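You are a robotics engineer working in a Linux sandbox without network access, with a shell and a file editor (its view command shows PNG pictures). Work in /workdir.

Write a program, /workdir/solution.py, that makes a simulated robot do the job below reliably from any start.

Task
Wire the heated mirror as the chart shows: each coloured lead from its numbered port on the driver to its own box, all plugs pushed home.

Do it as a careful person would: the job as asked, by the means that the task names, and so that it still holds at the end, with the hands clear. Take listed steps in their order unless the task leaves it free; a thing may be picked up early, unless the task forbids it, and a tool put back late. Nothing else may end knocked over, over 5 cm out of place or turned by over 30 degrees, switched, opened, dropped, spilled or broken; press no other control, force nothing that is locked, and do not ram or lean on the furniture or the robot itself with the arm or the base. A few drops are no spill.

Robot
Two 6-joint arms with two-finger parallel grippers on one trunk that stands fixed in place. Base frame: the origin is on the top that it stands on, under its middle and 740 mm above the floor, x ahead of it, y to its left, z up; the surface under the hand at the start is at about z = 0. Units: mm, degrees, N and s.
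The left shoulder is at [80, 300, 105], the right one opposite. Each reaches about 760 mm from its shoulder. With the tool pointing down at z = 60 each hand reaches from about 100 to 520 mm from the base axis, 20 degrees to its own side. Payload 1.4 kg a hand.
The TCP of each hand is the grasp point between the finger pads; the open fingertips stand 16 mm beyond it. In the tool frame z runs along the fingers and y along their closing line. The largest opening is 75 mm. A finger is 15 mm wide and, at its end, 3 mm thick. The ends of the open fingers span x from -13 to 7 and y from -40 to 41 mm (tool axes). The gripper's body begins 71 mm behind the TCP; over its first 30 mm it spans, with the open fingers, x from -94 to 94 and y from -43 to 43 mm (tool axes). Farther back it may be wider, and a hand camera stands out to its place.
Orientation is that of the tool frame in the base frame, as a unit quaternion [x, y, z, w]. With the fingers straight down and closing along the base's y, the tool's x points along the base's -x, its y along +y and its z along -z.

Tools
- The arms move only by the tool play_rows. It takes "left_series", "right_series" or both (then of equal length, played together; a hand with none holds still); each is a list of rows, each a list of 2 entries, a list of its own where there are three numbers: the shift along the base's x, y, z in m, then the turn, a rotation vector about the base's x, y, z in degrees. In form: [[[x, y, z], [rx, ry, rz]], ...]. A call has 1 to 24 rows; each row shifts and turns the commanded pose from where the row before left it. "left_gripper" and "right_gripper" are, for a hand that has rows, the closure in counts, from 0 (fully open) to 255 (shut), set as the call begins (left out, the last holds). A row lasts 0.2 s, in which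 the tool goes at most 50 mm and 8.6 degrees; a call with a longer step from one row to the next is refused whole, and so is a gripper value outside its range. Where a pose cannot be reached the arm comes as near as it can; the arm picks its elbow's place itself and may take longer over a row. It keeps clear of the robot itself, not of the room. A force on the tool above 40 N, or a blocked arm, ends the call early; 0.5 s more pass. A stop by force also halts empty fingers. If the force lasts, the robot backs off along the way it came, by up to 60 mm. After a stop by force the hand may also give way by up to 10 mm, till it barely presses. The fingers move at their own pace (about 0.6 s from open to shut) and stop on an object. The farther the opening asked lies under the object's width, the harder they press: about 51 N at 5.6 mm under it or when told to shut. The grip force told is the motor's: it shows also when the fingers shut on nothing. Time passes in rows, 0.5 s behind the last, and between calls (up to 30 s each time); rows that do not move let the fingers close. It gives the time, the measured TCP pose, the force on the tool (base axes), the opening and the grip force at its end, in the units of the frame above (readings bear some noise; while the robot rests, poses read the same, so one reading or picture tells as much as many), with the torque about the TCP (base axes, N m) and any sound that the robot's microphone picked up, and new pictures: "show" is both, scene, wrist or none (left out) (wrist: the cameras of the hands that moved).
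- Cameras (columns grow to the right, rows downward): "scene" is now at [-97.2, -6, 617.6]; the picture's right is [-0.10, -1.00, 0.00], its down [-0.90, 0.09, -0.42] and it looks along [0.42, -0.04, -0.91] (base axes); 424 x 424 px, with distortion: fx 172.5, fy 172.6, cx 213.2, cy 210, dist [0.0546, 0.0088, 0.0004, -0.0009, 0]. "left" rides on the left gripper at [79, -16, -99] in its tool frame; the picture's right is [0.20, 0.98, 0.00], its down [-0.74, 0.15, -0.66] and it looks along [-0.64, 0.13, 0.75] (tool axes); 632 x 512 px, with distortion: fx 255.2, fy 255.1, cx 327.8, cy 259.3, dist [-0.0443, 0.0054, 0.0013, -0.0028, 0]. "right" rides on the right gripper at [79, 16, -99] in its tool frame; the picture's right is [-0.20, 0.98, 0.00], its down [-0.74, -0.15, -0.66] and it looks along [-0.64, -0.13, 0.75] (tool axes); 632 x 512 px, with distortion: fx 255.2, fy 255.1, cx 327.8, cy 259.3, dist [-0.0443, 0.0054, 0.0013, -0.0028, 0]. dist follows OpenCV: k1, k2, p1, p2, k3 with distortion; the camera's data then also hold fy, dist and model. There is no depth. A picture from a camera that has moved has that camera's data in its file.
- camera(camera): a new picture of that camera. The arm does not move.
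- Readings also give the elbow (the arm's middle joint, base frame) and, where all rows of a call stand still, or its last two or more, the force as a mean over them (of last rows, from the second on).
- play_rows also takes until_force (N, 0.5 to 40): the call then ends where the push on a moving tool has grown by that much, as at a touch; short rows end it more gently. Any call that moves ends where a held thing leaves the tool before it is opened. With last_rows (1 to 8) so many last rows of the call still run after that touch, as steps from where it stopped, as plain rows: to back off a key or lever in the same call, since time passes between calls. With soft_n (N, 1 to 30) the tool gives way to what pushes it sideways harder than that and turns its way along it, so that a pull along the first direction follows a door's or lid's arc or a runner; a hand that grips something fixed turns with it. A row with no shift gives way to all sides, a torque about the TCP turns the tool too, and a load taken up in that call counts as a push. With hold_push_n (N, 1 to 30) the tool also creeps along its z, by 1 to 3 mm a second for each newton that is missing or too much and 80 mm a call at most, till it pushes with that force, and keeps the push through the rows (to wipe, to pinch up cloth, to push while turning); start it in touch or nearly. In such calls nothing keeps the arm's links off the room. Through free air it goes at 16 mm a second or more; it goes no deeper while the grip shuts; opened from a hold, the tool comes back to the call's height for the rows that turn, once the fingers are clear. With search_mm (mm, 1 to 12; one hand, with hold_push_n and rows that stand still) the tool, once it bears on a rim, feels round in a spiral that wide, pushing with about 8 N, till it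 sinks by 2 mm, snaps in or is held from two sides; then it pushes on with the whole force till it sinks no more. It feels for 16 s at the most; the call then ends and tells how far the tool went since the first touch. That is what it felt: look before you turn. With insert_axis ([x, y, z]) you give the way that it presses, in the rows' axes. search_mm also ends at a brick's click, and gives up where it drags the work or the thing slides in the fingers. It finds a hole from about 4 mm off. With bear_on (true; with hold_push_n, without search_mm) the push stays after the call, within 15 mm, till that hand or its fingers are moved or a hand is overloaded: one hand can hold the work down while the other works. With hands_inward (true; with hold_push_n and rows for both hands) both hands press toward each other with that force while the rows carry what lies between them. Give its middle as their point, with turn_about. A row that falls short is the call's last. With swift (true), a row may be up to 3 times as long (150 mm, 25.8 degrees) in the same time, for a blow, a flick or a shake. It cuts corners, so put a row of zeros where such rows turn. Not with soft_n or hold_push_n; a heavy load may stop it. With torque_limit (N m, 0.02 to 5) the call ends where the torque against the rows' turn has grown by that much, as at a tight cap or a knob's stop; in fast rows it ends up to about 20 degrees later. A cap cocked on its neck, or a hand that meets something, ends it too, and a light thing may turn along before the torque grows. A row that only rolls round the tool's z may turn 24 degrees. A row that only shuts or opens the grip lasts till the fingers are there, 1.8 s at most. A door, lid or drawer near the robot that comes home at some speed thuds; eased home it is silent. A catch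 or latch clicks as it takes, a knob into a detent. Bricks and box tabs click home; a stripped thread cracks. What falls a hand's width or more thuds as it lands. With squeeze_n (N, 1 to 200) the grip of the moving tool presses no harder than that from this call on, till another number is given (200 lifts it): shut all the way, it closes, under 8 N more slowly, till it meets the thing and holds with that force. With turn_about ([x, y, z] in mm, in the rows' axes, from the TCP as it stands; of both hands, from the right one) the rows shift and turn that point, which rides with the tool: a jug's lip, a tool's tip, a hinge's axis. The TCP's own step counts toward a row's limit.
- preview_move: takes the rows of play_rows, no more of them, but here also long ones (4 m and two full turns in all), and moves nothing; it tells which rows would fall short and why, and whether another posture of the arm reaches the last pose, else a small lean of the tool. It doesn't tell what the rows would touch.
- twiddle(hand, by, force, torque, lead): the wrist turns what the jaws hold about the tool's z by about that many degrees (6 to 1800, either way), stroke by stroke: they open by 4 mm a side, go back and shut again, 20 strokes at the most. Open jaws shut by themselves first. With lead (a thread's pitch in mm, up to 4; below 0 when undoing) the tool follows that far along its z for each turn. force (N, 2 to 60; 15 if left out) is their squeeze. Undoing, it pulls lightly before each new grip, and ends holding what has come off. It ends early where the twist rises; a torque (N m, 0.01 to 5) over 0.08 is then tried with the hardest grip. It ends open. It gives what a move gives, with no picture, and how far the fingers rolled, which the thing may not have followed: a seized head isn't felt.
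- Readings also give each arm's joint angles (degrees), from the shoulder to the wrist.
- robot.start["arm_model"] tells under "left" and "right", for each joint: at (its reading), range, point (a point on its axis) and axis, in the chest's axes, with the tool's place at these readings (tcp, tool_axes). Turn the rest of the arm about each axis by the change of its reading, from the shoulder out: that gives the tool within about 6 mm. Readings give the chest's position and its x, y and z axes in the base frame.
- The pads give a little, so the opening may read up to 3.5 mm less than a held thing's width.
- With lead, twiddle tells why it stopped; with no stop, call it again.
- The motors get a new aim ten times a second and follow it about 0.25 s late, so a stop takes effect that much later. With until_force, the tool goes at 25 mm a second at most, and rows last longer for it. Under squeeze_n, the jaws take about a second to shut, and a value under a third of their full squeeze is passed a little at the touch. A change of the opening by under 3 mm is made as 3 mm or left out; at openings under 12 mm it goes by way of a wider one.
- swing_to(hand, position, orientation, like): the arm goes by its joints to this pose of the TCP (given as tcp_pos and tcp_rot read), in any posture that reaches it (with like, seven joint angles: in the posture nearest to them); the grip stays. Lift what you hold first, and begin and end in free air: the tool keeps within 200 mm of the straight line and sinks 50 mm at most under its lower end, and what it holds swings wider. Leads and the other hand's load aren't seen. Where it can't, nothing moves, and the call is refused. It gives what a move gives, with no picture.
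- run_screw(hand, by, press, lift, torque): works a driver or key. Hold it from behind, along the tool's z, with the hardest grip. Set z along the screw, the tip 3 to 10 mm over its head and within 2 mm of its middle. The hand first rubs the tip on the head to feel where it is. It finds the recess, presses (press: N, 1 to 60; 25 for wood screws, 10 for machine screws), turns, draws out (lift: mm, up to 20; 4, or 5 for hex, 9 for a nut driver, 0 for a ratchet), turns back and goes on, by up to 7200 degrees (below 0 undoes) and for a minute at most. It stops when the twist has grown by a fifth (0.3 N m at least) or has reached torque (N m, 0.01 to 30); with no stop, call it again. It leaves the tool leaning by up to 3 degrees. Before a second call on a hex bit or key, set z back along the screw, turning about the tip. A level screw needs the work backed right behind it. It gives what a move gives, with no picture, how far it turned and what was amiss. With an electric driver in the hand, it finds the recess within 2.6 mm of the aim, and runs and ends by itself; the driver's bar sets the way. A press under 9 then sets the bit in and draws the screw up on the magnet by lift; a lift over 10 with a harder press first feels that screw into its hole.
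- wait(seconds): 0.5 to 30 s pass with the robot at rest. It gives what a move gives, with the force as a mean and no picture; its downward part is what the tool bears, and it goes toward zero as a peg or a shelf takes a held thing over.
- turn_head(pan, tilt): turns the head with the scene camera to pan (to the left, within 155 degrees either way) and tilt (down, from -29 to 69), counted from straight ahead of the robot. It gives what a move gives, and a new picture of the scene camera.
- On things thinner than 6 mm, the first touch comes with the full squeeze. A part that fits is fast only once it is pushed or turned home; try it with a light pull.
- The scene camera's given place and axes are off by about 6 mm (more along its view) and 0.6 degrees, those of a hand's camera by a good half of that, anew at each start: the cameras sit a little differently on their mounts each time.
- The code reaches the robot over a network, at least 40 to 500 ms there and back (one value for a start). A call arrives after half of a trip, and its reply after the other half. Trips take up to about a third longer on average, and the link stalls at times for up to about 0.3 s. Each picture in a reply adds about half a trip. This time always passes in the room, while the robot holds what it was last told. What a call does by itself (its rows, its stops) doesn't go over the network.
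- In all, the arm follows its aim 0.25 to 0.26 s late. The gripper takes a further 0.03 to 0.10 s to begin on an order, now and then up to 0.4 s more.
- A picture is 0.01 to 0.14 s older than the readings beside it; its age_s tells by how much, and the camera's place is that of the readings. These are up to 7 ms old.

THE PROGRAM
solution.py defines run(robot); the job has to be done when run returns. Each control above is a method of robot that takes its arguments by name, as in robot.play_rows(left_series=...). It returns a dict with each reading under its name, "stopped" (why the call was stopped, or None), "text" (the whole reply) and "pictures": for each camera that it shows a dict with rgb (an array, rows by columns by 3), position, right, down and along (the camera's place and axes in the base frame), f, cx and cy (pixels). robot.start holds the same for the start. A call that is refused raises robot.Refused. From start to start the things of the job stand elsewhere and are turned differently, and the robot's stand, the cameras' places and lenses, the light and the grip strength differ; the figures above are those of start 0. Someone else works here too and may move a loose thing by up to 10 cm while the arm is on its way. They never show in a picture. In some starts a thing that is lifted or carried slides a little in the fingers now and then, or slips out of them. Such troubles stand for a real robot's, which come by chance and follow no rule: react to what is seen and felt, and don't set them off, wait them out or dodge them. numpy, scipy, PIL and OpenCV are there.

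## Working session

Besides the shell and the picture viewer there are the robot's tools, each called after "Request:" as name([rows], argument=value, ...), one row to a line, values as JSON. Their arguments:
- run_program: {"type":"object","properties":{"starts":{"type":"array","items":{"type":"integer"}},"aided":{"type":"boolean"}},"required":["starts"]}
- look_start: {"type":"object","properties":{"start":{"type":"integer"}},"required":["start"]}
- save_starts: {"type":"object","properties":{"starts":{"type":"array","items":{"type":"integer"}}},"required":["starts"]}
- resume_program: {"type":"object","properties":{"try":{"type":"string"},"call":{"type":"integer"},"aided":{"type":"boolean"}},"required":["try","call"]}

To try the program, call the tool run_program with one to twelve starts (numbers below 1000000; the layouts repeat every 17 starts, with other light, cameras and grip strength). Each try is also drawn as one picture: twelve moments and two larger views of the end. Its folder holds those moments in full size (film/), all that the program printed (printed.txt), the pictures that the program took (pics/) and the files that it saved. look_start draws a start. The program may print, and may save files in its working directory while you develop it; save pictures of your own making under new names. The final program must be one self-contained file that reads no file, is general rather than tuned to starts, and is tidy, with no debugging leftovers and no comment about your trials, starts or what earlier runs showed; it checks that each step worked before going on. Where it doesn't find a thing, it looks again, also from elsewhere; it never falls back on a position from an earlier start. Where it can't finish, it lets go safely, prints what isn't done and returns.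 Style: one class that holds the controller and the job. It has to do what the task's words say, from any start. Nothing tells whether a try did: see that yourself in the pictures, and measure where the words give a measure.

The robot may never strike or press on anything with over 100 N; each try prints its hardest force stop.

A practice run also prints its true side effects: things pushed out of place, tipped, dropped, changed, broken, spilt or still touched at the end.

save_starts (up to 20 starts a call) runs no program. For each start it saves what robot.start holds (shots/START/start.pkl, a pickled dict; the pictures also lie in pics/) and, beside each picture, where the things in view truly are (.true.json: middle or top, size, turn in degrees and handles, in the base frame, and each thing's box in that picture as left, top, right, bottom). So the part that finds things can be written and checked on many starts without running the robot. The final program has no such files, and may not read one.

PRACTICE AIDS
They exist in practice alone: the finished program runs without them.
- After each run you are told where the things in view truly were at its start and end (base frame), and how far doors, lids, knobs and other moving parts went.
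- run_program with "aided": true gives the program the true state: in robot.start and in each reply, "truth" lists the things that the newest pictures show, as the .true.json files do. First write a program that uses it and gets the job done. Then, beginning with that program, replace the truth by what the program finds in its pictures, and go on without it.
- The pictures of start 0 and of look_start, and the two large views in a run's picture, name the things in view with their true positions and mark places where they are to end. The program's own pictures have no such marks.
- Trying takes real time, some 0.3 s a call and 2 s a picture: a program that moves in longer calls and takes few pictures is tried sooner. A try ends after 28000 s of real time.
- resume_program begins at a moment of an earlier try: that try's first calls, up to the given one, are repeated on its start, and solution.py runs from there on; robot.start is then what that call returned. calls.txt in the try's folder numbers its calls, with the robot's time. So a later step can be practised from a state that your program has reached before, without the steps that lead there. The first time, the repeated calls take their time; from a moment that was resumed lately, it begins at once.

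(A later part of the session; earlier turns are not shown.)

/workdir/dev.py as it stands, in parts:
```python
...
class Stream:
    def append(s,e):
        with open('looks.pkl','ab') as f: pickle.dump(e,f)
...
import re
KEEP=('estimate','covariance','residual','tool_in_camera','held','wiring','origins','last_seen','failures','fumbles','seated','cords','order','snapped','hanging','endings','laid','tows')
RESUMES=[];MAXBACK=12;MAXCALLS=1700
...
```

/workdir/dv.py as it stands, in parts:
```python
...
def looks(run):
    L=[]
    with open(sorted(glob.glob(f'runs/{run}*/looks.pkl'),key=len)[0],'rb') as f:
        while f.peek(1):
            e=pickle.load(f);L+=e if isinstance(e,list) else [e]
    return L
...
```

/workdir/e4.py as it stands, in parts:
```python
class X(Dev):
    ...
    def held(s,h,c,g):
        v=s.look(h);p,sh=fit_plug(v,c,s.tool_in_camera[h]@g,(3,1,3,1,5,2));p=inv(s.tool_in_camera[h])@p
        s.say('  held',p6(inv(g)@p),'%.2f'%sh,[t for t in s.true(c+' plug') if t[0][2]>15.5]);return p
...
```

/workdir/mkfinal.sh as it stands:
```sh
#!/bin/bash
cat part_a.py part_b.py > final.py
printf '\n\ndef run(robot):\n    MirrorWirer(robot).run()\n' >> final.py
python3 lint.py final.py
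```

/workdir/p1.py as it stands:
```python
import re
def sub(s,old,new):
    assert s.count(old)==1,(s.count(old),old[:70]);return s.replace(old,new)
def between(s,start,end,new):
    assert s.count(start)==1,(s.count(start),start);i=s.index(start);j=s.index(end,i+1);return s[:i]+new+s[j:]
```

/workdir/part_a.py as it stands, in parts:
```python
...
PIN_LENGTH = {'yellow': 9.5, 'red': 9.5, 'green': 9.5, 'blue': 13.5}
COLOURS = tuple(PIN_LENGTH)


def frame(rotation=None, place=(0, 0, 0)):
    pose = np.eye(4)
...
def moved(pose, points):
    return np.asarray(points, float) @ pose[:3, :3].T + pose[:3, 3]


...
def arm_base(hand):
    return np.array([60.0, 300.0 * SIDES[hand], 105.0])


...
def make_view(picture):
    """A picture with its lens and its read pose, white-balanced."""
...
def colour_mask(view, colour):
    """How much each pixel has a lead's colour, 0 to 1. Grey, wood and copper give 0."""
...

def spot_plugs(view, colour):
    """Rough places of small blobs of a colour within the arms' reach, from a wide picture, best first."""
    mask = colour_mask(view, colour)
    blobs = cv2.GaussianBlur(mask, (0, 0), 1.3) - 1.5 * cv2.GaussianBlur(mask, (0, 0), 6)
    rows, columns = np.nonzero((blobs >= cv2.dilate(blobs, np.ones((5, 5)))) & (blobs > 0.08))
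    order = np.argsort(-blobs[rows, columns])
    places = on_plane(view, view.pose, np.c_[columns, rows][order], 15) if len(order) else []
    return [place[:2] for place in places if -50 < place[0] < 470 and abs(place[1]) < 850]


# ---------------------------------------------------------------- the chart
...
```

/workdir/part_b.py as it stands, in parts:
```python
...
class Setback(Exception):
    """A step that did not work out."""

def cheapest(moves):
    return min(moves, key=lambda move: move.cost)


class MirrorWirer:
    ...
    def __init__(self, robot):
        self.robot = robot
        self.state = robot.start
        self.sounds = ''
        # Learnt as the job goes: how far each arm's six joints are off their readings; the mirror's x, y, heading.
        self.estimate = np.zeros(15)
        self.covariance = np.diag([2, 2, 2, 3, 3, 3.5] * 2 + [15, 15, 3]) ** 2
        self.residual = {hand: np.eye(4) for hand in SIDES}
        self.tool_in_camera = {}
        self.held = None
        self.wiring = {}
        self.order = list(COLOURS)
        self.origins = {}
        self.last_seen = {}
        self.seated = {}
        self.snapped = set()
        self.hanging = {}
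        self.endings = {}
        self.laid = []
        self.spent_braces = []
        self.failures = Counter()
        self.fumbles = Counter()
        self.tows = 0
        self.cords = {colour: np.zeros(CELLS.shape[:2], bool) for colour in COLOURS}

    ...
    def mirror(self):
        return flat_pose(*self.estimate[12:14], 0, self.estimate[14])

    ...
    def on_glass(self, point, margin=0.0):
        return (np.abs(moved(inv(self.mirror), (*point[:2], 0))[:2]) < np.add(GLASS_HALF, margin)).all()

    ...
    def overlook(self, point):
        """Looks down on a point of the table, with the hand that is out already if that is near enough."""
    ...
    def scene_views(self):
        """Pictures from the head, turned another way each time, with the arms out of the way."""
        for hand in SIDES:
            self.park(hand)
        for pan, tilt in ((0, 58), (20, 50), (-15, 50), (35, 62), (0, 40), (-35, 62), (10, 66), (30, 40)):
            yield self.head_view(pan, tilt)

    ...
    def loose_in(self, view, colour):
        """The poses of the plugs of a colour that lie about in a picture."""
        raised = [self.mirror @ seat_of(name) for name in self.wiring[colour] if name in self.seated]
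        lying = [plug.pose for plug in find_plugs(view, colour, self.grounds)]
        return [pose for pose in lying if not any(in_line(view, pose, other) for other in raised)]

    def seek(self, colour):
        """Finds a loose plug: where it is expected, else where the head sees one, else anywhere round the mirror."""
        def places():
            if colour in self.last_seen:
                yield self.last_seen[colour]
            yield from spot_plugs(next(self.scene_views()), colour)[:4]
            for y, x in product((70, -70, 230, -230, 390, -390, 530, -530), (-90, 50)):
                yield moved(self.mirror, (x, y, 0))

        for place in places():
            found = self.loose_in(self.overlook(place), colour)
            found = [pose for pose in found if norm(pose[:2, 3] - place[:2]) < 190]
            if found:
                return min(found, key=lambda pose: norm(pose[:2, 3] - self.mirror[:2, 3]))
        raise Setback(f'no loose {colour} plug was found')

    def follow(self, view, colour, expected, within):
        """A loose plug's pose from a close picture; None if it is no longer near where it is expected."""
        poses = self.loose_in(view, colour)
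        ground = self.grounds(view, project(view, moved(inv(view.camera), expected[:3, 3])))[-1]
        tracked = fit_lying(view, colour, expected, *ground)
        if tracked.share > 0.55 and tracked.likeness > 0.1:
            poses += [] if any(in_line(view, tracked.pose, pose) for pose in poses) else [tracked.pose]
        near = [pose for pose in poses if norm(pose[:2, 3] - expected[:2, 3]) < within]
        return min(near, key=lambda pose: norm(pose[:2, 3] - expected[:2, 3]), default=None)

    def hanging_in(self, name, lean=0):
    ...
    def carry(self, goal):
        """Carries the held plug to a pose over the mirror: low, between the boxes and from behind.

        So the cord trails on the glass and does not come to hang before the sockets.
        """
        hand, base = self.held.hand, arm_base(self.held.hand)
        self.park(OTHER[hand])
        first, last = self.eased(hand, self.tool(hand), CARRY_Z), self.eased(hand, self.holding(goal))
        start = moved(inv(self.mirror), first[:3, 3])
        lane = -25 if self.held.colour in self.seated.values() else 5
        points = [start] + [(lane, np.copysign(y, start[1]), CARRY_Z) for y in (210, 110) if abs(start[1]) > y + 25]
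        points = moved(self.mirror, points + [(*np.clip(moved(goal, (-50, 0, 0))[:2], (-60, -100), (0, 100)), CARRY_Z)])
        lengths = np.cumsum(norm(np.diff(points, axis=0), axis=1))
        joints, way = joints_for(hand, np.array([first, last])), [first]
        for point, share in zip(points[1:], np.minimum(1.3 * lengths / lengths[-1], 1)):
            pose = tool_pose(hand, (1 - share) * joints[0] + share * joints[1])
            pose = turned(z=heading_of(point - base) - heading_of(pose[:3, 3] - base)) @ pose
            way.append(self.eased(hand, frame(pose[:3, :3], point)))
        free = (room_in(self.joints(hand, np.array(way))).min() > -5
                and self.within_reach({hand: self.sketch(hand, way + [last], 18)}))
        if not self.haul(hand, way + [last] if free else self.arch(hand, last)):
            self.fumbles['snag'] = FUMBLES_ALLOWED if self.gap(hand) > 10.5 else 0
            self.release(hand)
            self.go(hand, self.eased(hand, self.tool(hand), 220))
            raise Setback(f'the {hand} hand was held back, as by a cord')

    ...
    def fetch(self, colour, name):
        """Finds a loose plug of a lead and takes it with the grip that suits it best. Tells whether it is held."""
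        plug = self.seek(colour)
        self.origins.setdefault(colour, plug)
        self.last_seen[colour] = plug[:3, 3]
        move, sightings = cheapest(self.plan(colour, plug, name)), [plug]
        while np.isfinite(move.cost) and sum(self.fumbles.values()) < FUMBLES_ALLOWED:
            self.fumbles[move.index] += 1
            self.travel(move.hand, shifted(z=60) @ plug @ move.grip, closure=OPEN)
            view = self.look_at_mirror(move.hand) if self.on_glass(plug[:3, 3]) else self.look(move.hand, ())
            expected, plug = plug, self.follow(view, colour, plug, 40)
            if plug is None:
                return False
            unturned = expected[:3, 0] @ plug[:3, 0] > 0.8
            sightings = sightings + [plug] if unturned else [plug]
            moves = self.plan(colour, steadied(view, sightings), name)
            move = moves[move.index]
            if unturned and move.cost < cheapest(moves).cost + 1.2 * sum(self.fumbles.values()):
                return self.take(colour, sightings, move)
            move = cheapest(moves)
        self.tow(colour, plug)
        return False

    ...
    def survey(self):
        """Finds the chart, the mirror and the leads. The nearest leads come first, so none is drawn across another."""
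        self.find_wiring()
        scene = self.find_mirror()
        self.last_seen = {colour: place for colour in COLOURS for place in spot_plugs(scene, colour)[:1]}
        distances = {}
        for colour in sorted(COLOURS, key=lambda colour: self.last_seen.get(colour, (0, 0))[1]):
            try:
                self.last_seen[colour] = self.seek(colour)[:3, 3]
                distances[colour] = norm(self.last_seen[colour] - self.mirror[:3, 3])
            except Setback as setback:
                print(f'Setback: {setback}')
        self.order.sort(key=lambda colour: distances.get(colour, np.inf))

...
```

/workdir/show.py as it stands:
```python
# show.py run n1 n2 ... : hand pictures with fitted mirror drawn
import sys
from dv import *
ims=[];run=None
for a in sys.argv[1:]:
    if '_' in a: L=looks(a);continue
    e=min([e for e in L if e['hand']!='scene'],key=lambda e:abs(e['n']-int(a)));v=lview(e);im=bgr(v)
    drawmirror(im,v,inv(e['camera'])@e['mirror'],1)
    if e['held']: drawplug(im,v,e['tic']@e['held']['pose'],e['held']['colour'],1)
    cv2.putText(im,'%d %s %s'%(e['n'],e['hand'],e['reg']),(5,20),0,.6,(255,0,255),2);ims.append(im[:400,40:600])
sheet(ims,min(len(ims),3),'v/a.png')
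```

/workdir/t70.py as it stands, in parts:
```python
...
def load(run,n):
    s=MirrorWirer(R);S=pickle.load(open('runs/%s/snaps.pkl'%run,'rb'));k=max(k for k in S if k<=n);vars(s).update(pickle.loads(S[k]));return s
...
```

```bash
cd /workdir && sed -n 22,70p runs/043_start82/trace.txt | cut -c1-190; python3 show.py 043_start82 70 72 74 90 92 107
```

```text
 54  119   seek blue calls 2 [-13.  427.3  14.2  -1.2 177.7] [(277, 224, 15, -89.0, 90)]
 54  119 ADVANCE green 4
 62  123  endings 4 [inf 2.3 1.9 inf 2.3 inf 2.4 0.5 inf inf inf 1.  0.9 inf] [  0 -42 -42   0 -42   0 -42   0   0   0   0   0   0   0] calls 8
 64  130     look l 391 0.90  corr [-0.8 -0.2  0.2  0.1 -0.2 -0. ] F [-1.3, 1.4, -1.3] gap 28.0
 64  130   seek green calls 2 [-15.7 340.3  13.8  -0.6 177.8] [(281, 140, 15, -89.0, 90)]
 64  130  plan green 4 from [-15.7 340.3 177.8] [inf 2.9 3.1 3.1 inf inf 4.  inf inf inf 1.8 inf inf inf] 10 [-35. -75. -84.]
 68  148     look r - NOREG corr [ 0.  0. -0.  0.  0. -0.] F [-0.5, -1.9, -0.1] gap 28.2
 68  148    plug [ 284.7  149.8   15.5    0.     5.4 -177.6] [(281, 140, 15, -89.0, 90)]
 68  148  plan green 4 from [ -6.1 345.2 178.1] [inf 2.9 3.1 3.1 inf inf 4.  inf inf inf 2.8 inf inf inf] 10 [-35. -75. -84.]
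 70  153     look r - NOREG corr [ 0.  0.  0. -0.  0.  0.] F [-4.7, -14.1, -3.5] gap 28.2
 70  153    plug [ 282.2  149.1   17.1    0.     8.5 -175.1] [(281, 140, 15, -89.0, 90)]
 72  155     look r - NOREG corr [0. 0. 0. 0. 0. 0.] F [0.1, 2.5, 4.0] gap 28.2
 74  156     look r - NOREG corr [ 0.  0.  0. -0.  0.  0.] F [-2.2, -5.2, 2.3] gap 28.0
 76  157     look r - NOREG corr [ 0.  0.  0.  0.  0. -0.] F [4.6, 9.6, 7.7] gap 28.0
 78  160 SETBACK something keeps the fingers from the green plug
 80  168 ADVANCE green 4
 82  172     look l 395 0.90  corr [ 0.1 -0.1  0.   0.1 -0.   0. ] F [-0.9, -0.2, -1.3] gap 28.0
 82  172   seek green calls 2 [-15.4 340.2  13.4  -0.5 177.7] [(281, 140, 15, -89.0, 90)]
 82  172  plan green 4 from [-15.4 340.2 177.7] [inf 2.9 3.1 3.1 inf inf 4.  inf inf inf 2.5 inf inf inf] 10 [-35. -75. -84.]
 86  190     look r - NOREG corr [ 0.  0.  0.  0.  0. -0.] F [-0.6, 0.2, 1.4] gap 28.2
 86  190    plug [ 285.3  150.1   14.9    0.     3.  -177.1] [(281, 140, 15, -89.0, 90)]
 86  190  plan green 4 from [ -5.9 345.6 178.6] [inf 2.9 3.1 3.1 inf inf 4.1 inf inf inf 3.6 inf inf inf] 1 [ -80.   60. -144.]
 88  196     look r - NOREG corr [ 0. -0.  0.  0.  0.  0.] F [4.6, 7.3, 2.5] gap 28.2
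 88  196    plug [ 283.9  148.9   17.1    0.     6.7 -174.4] [(281, 140, 15, -89.0, 90)]
 90  197     look r - NOREG corr [ 0.  0.  0. -0.  0.  0.] F [-0.4, 0.7, 2.6] gap 28.2
 92  198     look r - NOREG corr [-0.  0.  0. -0.  0. -0.] F [3.3, 6.8, 6.8] gap 28.0
 94  201 SETBACK something keeps the fingers from the green plug
 96  209 ADVANCE green 4
 98  213     look l 391 0.90  corr [ 0.1  0.2 -0.2 -0.   0.   0. ] F [-1.4, 1.8, -0.7] gap 28.0
 98  213   seek green calls 2 [-15.5 340.2  13.7   2.8 178. ] [(281, 140, 15, -89.0, 90)]
 98  213  plan green 4 from [-15.5 340.2 178. ] [inf 2.9 3.1 3.1 inf inf 3.9 inf inf inf 3.2 inf inf inf] 1 [ -80.   60. -144.]
100  220     look l - NOREG corr [ 0.  0.  0. -0.  0.  0.] F [0.2, -1.2, 1.9] gap 28.0
100  220    plug [ 276.2  145.8   15.4    0.    -2.  -177.7] [(281, 140, 15, -89.0, 90)]
100  220  plan green 4 from [-15.8 342.2 178. ] [inf 3.6 3.1 3.1 inf inf 4.  inf inf inf 3.2 inf inf inf] 2 [ -65.   60. -132.]
102  226     look l - NOREG corr [ 0.  0.  0. -0.  0. -0.] F [-0.6, -0.6, 1.7] gap 28.0
102  226    plug [ 274.7  145.4   14.8    0.    -3.  -178. ] [(281, 140, 15, -89.0, 90)]
104  227     look l - NOREG corr [-0. -0.  0. -0.  0. -0.] F [-4.6, 4.5, -1.7] gap 28.0
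105  229   took left 1 gap 12.0 calls 3  [-4.1  0.  -5.6]
105  229    slacken gap 12.0 [-17.8 342.8  14.3  -0.1  -0.4 177.9]
106  230 LAY green left 1 [ -80.   60. -144.]
113  238    haul ok 6 maxlag 6
114  238     look l 321 0.92  corr [-2.4  0.2  1.9 -0.1  0.4  0.1] F [2.2, -3.6, 1.2] gap 12.0
114  238    at [-23.9  -0.9  53.6   0.6  -0.3  -0.1] true [-23.    0.3  54.5] 90 held [ 1.4  0.3  2.  -1.7]  
116  240     look l 260 0.91  corr [-0.5 -0.5 -0.1  0.  -0.  -0. ] F [0.7, -0.4, 1.6] gap 12.0
116  240    at [-11.4   0.2  12.1  -0.2  -0.3  -0.1] true [-11.    0.8  12.5] 90 held [ 1.8  0.4  2.  -2.6]  
119  244 ADVANCE green 4
123  256     look r 433 0.89  corr [-0.  -0.6  1.5  0.8  0.4 -0. ] F [-4.3, -2.8, -2.7] gap 28.2
123  256   seek green calls 4 [ -77.    63.3   19.1   -3.9 -128.4] [(237, -141, 19, -35.0, 90)]
123  256  plan green 4 from [ -77.    63.3 -128.4] [1.6 inf 4.  inf 2.4 3.1 4.7 inf 1.6 2.2 1.8 inf inf inf] 8 [-20. -75. -84.]
```

View /workdir/v/a.png

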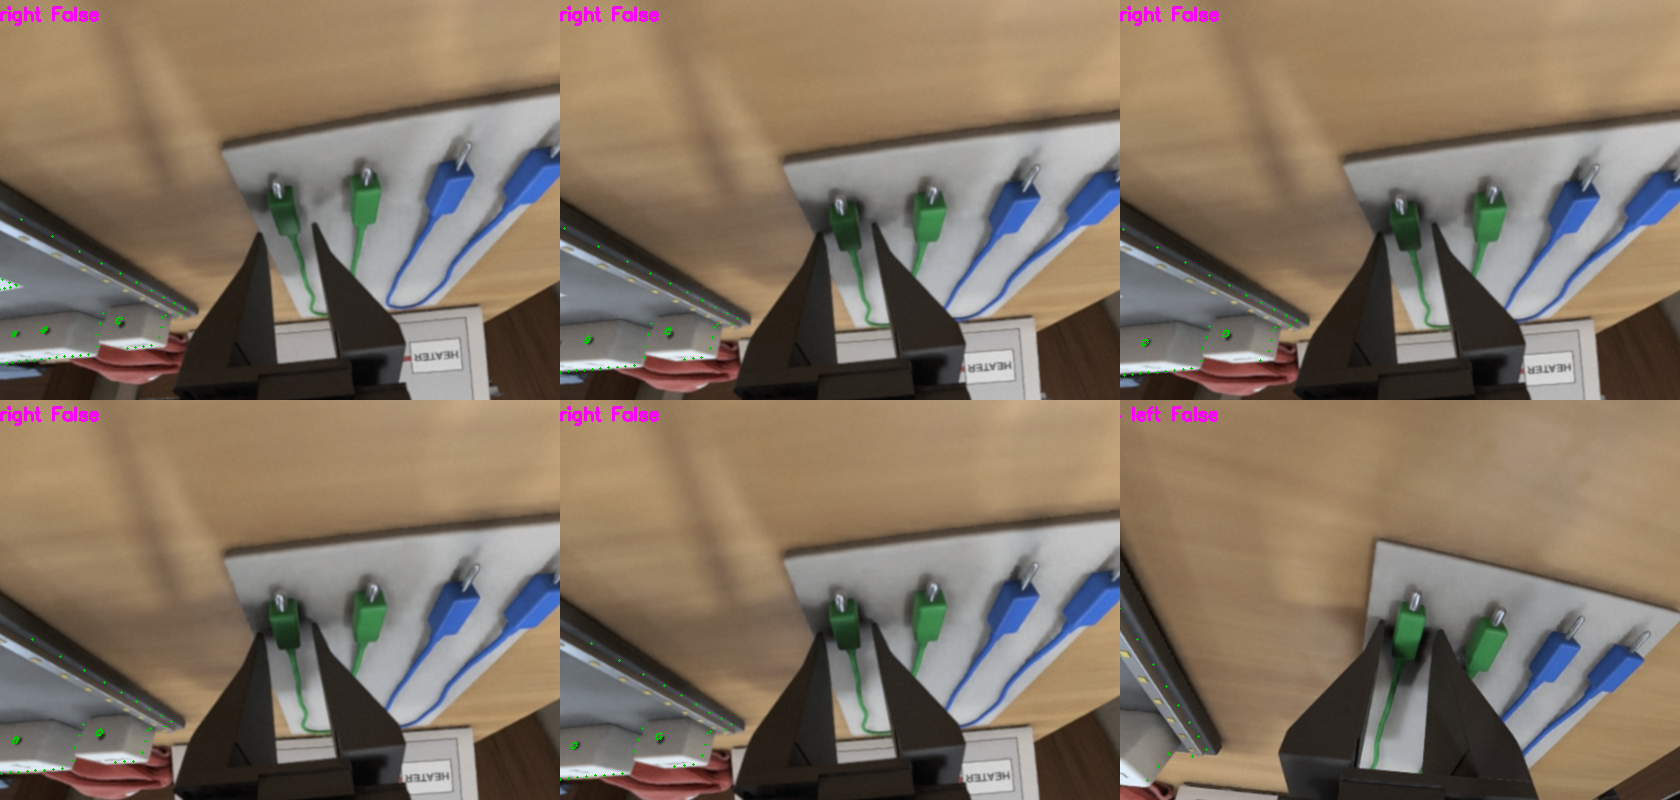

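```bash
cd /workdir && cat > p74.py <<'EOF'
from p1 import *
a=open('part_a.py').read()
a=between(a,"def spot_plugs(view, colour):","    mask = colour_mask(view, colour)\n    blobs",'''def spot_plugs(view, colour, mirror):
    """Rough places of small blobs of a colour near the mirror and the arms, from a wide picture, best first."""
''')
a=sub(a,"""    return [place[:2] for place in places if -50 < place[0] < 470 and abs(place[1]) < 850]
""","""    return [place[:2] for place in places
            if -50 < place[0] < 470 and abs(place[1]) < 850 and norm(place - mirror[:3, 3]) < LEADS_WITHIN]
""")
a=sub(a,"COLOURS = tuple(PIN_LENGTH)\n","COLOURS = tuple(PIN_LENGTH)\n# How far from the mirror's middle leads are sought.\nLEADS_WITHIN = 680.0\n")
open('part_a.py','w').write(a)
s=open('part_b.py').read()
s=between(s,"    def seek(self, colour):","    def follow(self",'''    def seek(self, colour):
        """Finds a loose plug: where it is expected, else where the head sees one, else anywhere round the mirror.

        What the hands have gone for again and again beside the mirror may only look like a plug, and comes last.
        """
        def places():
            if colour in self.last_seen:
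                yield self.last_seen[colour]
            yield from spot_plugs(next(self.scene_views()), colour, self.mirror)[:4]
            for y, x in product((70, -70, 230, -230, 390, -390, 530, -530), (-90, 50)):
                yield moved(self.mirror, (x, y, 0))

        found = []
        for place in places():
            for pose in self.loose_in(self.overlook(place), colour):
                distance = norm(pose[:2, 3] - self.mirror[:2, 3])
                if norm(pose[:2, 3] - place[:2]) < 190 and distance < LEADS_WITHIN:
                    doubtful = sum(norm(pose[:2, 3] - other) < 25 for other in self.gone_for[colour]) > 2
                    found.append(SimpleNamespace(pose=pose, doubtful=doubtful, cost=(doubtful, distance)))
            if found and not cheapest(found).doubtful:
                break
        if not found:
            raise Setback(f'no loose {colour} plug was found')
        return cheapest(found).pose

''')
s=sub(s,"""        self.origins.setdefault(colour, plug)
""","""        if colour not in self.carried:
            self.origins[colour] = plug
        if not self.on_glass(plug[:3, 3]):
            self.gone_for[colour].append(plug[:2, 3])
""")
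s=sub(s,"""        self.origins = {}
""","""        self.origins = {}
        self.carried = set()
        self.gone_for = {colour: [] for colour in COLOURS}
""")
s=sub(s,"""        hand, base = self.held.hand, arm_base(self.held.hand)
""","""        hand, base = self.held.hand, arm_base(self.held.hand)
        self.carried.add(self.held.colour)
""")
s=sub(s,"for place in spot_plugs(scene, colour)[:1]}","for place in spot_plugs(scene, colour, self.mirror)[:1]}")
s=sub(s,"""def cheapest(moves):
    return min(moves, key=lambda move: move.cost)
""","""def cheapest(choices):
    return min(choices, key=lambda choice: choice.cost)
""")
open('part_b.py','w').write(s)
d=open('dev.py').read()
d=sub(d,"'laid','tows')","'laid','tows','carried','gone_for')")
open('dev.py','w').write(d)
EOF
python3 p74.py && ./mkfinal.sh; cat > t79.py <<'EOF'
from dv import *
import sys,glob
def stream(p):
    with open(p,'rb') as f:
        while True:
            try: yield pickle.load(f)
            except EOFError: return
far=0
for r in sorted(sum([glob.glob('runs/%s_*'%a) for a in sys.argv[1:]],[])):
    S=None;P={};M=None
    for e in stream(r+'/looks.pkl'):
        if e['n']>70: break
        if e['hand']=='scene':
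            if M is None: S=e
            continue
        if M is None: M=e['mirror']
        for t in e['truth']:
            if t['name'].endswith(' plug') and e['n']<45: P.setdefault(t['name'].split()[0],[]).append(t['centre'][:2])
    v=make_view(dict(S['pic'],rgb=cv2.imdecode(S['pic']['rgb'],1)));out=[]
    for c in COLOURS:
        pl=spot_plugs(v,c,M)
        if c not in P: out.append(c[0]+':?');continue
        far=max(far,norm(np.array(P[c])-M[:2,3],axis=1).max())
        d=[norm(np.array(P[c])-p,axis=1).min() for p in pl[:4]]
        out.append(c[0]+':'+','.join('%d'%x for x in d))
    print(r[5:],'  '.join(out))
print(far)
EOF
python3 t79.py 039 040 043
```

```text
unused top ['run']
unused methods ['__init__']
unused attrs set()
unused fields []
unknown self. set()
039_start18 y:23,712,697,755  r:  g:12,10  b:8,5,372
039_start35 y:10,191,742,732  r:  g:2,1  b:4,3,324
039_start37 y:18,694,38,652  r:89  g:10,10  b:10,11
039_start39 y:689,741,699,731  r:  g:8,6  b:11,8
039_start40 y:3,8,711,669  r:9,5  g:3,5  b:4,7,123
039_start41 y:15,19,254,679  r:  g:11,12  b:12,15,328,312
039_start42 y:12,720,686,87  r:  g:2,3  b:3,1
039_start44 y:19,19,681,727  r:16,16  g:12,12  b:11,10,351,389
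039_start45 y:15,13,623,665  r:3  g:11,10  b:9,14
039_start49 y:2,1,682,766  r:2,4  g:11,16  b:558
040_start39 y:699,741,689,732  r:  g:6,8  b:9,10
040_start41 y:16,21,679,721  r:  g:12,9  b:12,15,327,310
040_start42 y:11,721,678,740  r:  g:2,2  b:3,5
040_start45 y:14,11,247,624  r:6  g:14,10  b:13,13
040_start51 y:11,10,698,657  r:16,14  g:3,2  b:1,2,115,354
040_start53 y:3,4,789,749  r:3,3  g:5,3  b:9
040_start55 y:13,14,709,670  r:14,15  g:10,8,124,104  b:10,14,117,189
040_start60 y:3,2,729,688  r:4,2  g:9,7  b:111,178,579
040_start63 y:16,15,656,711  r:17,19,64,35  g:18,16,175  b:17,12,89,409
040_start64 y:8,6,604,645  r:8,10,108,125  g:4,1  b:11,138,84
040_start65 y:769,761,712,719  r:  g:4,6  b:5,6
040_start67 y:3,3,609,567  r:5,1  g:1,4  b:1,2,407
043_start69 y:10,195,707,747  r:  g:11,14  b:15,15
043_start71 y:10,638,685,643  r:  g:7,7  b:14,13
043_start73 y:690,695,703,733  r:  g:8,10  b:7,7,184
043_start74 y:11,11,700,669  r:9,8,90  g:10,12,150,78  b:16,18,122,126
043_start75 y:7,670,712  r:199  g:5,6  b:6,12,350
043_start76 y:12,729,762,684  r:  g:10,9  b:9,9,72
043_start77 y:12,15,667,632  r:9,11  g:12,14  b:63,474,596
043_start78 y:4,3,684,686  r:4,3  g:7,7,122  b:9,7,135,170
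043_start80 y:13,15,635,711  r:15,18  g:11,10  b:14,9,415,437
043_start82 y:52,764,769,761  r:194  g:12,11  b:11,12,112,43
043_start83 y:6,6,726,767  r:6,5,165  g:15,24  b:496,463,456,536
043_start84 y:12,10,612,612  r:9,11  g:9,9  b:11,9,543
571.460000567893
```

```bash
cd /workdir && sed -i 's/^LEADS_WITHIN = 680.0/LEADS_WITHIN = 720.0/' part_a.py && ./mkfinal.sh && cp final.py solution.py && cp final.py final_v1.py && python3 -c "
import solution; print(solution.run, len(open('solution.py').read().splitlines()))" && grep -n "open(\|pickle\|truth\|print(" solution.py
```

```text
unused top ['run']
unused methods ['__init__']
unused attrs set()
unused fields []
unknown self. set()
<function run at 0x7fd758aca480> 1893
1824:                print(f'Setback: {setback}')
1836:                print(f'Setback: {setback}')
1869:                print(f'Setback: {setback}')
1886:            print(f'Given up: {setback}')
1889:        print(f'Not done: no plug is home in {", ".join(missing)}.' if missing else 'All plugs are home.')
```

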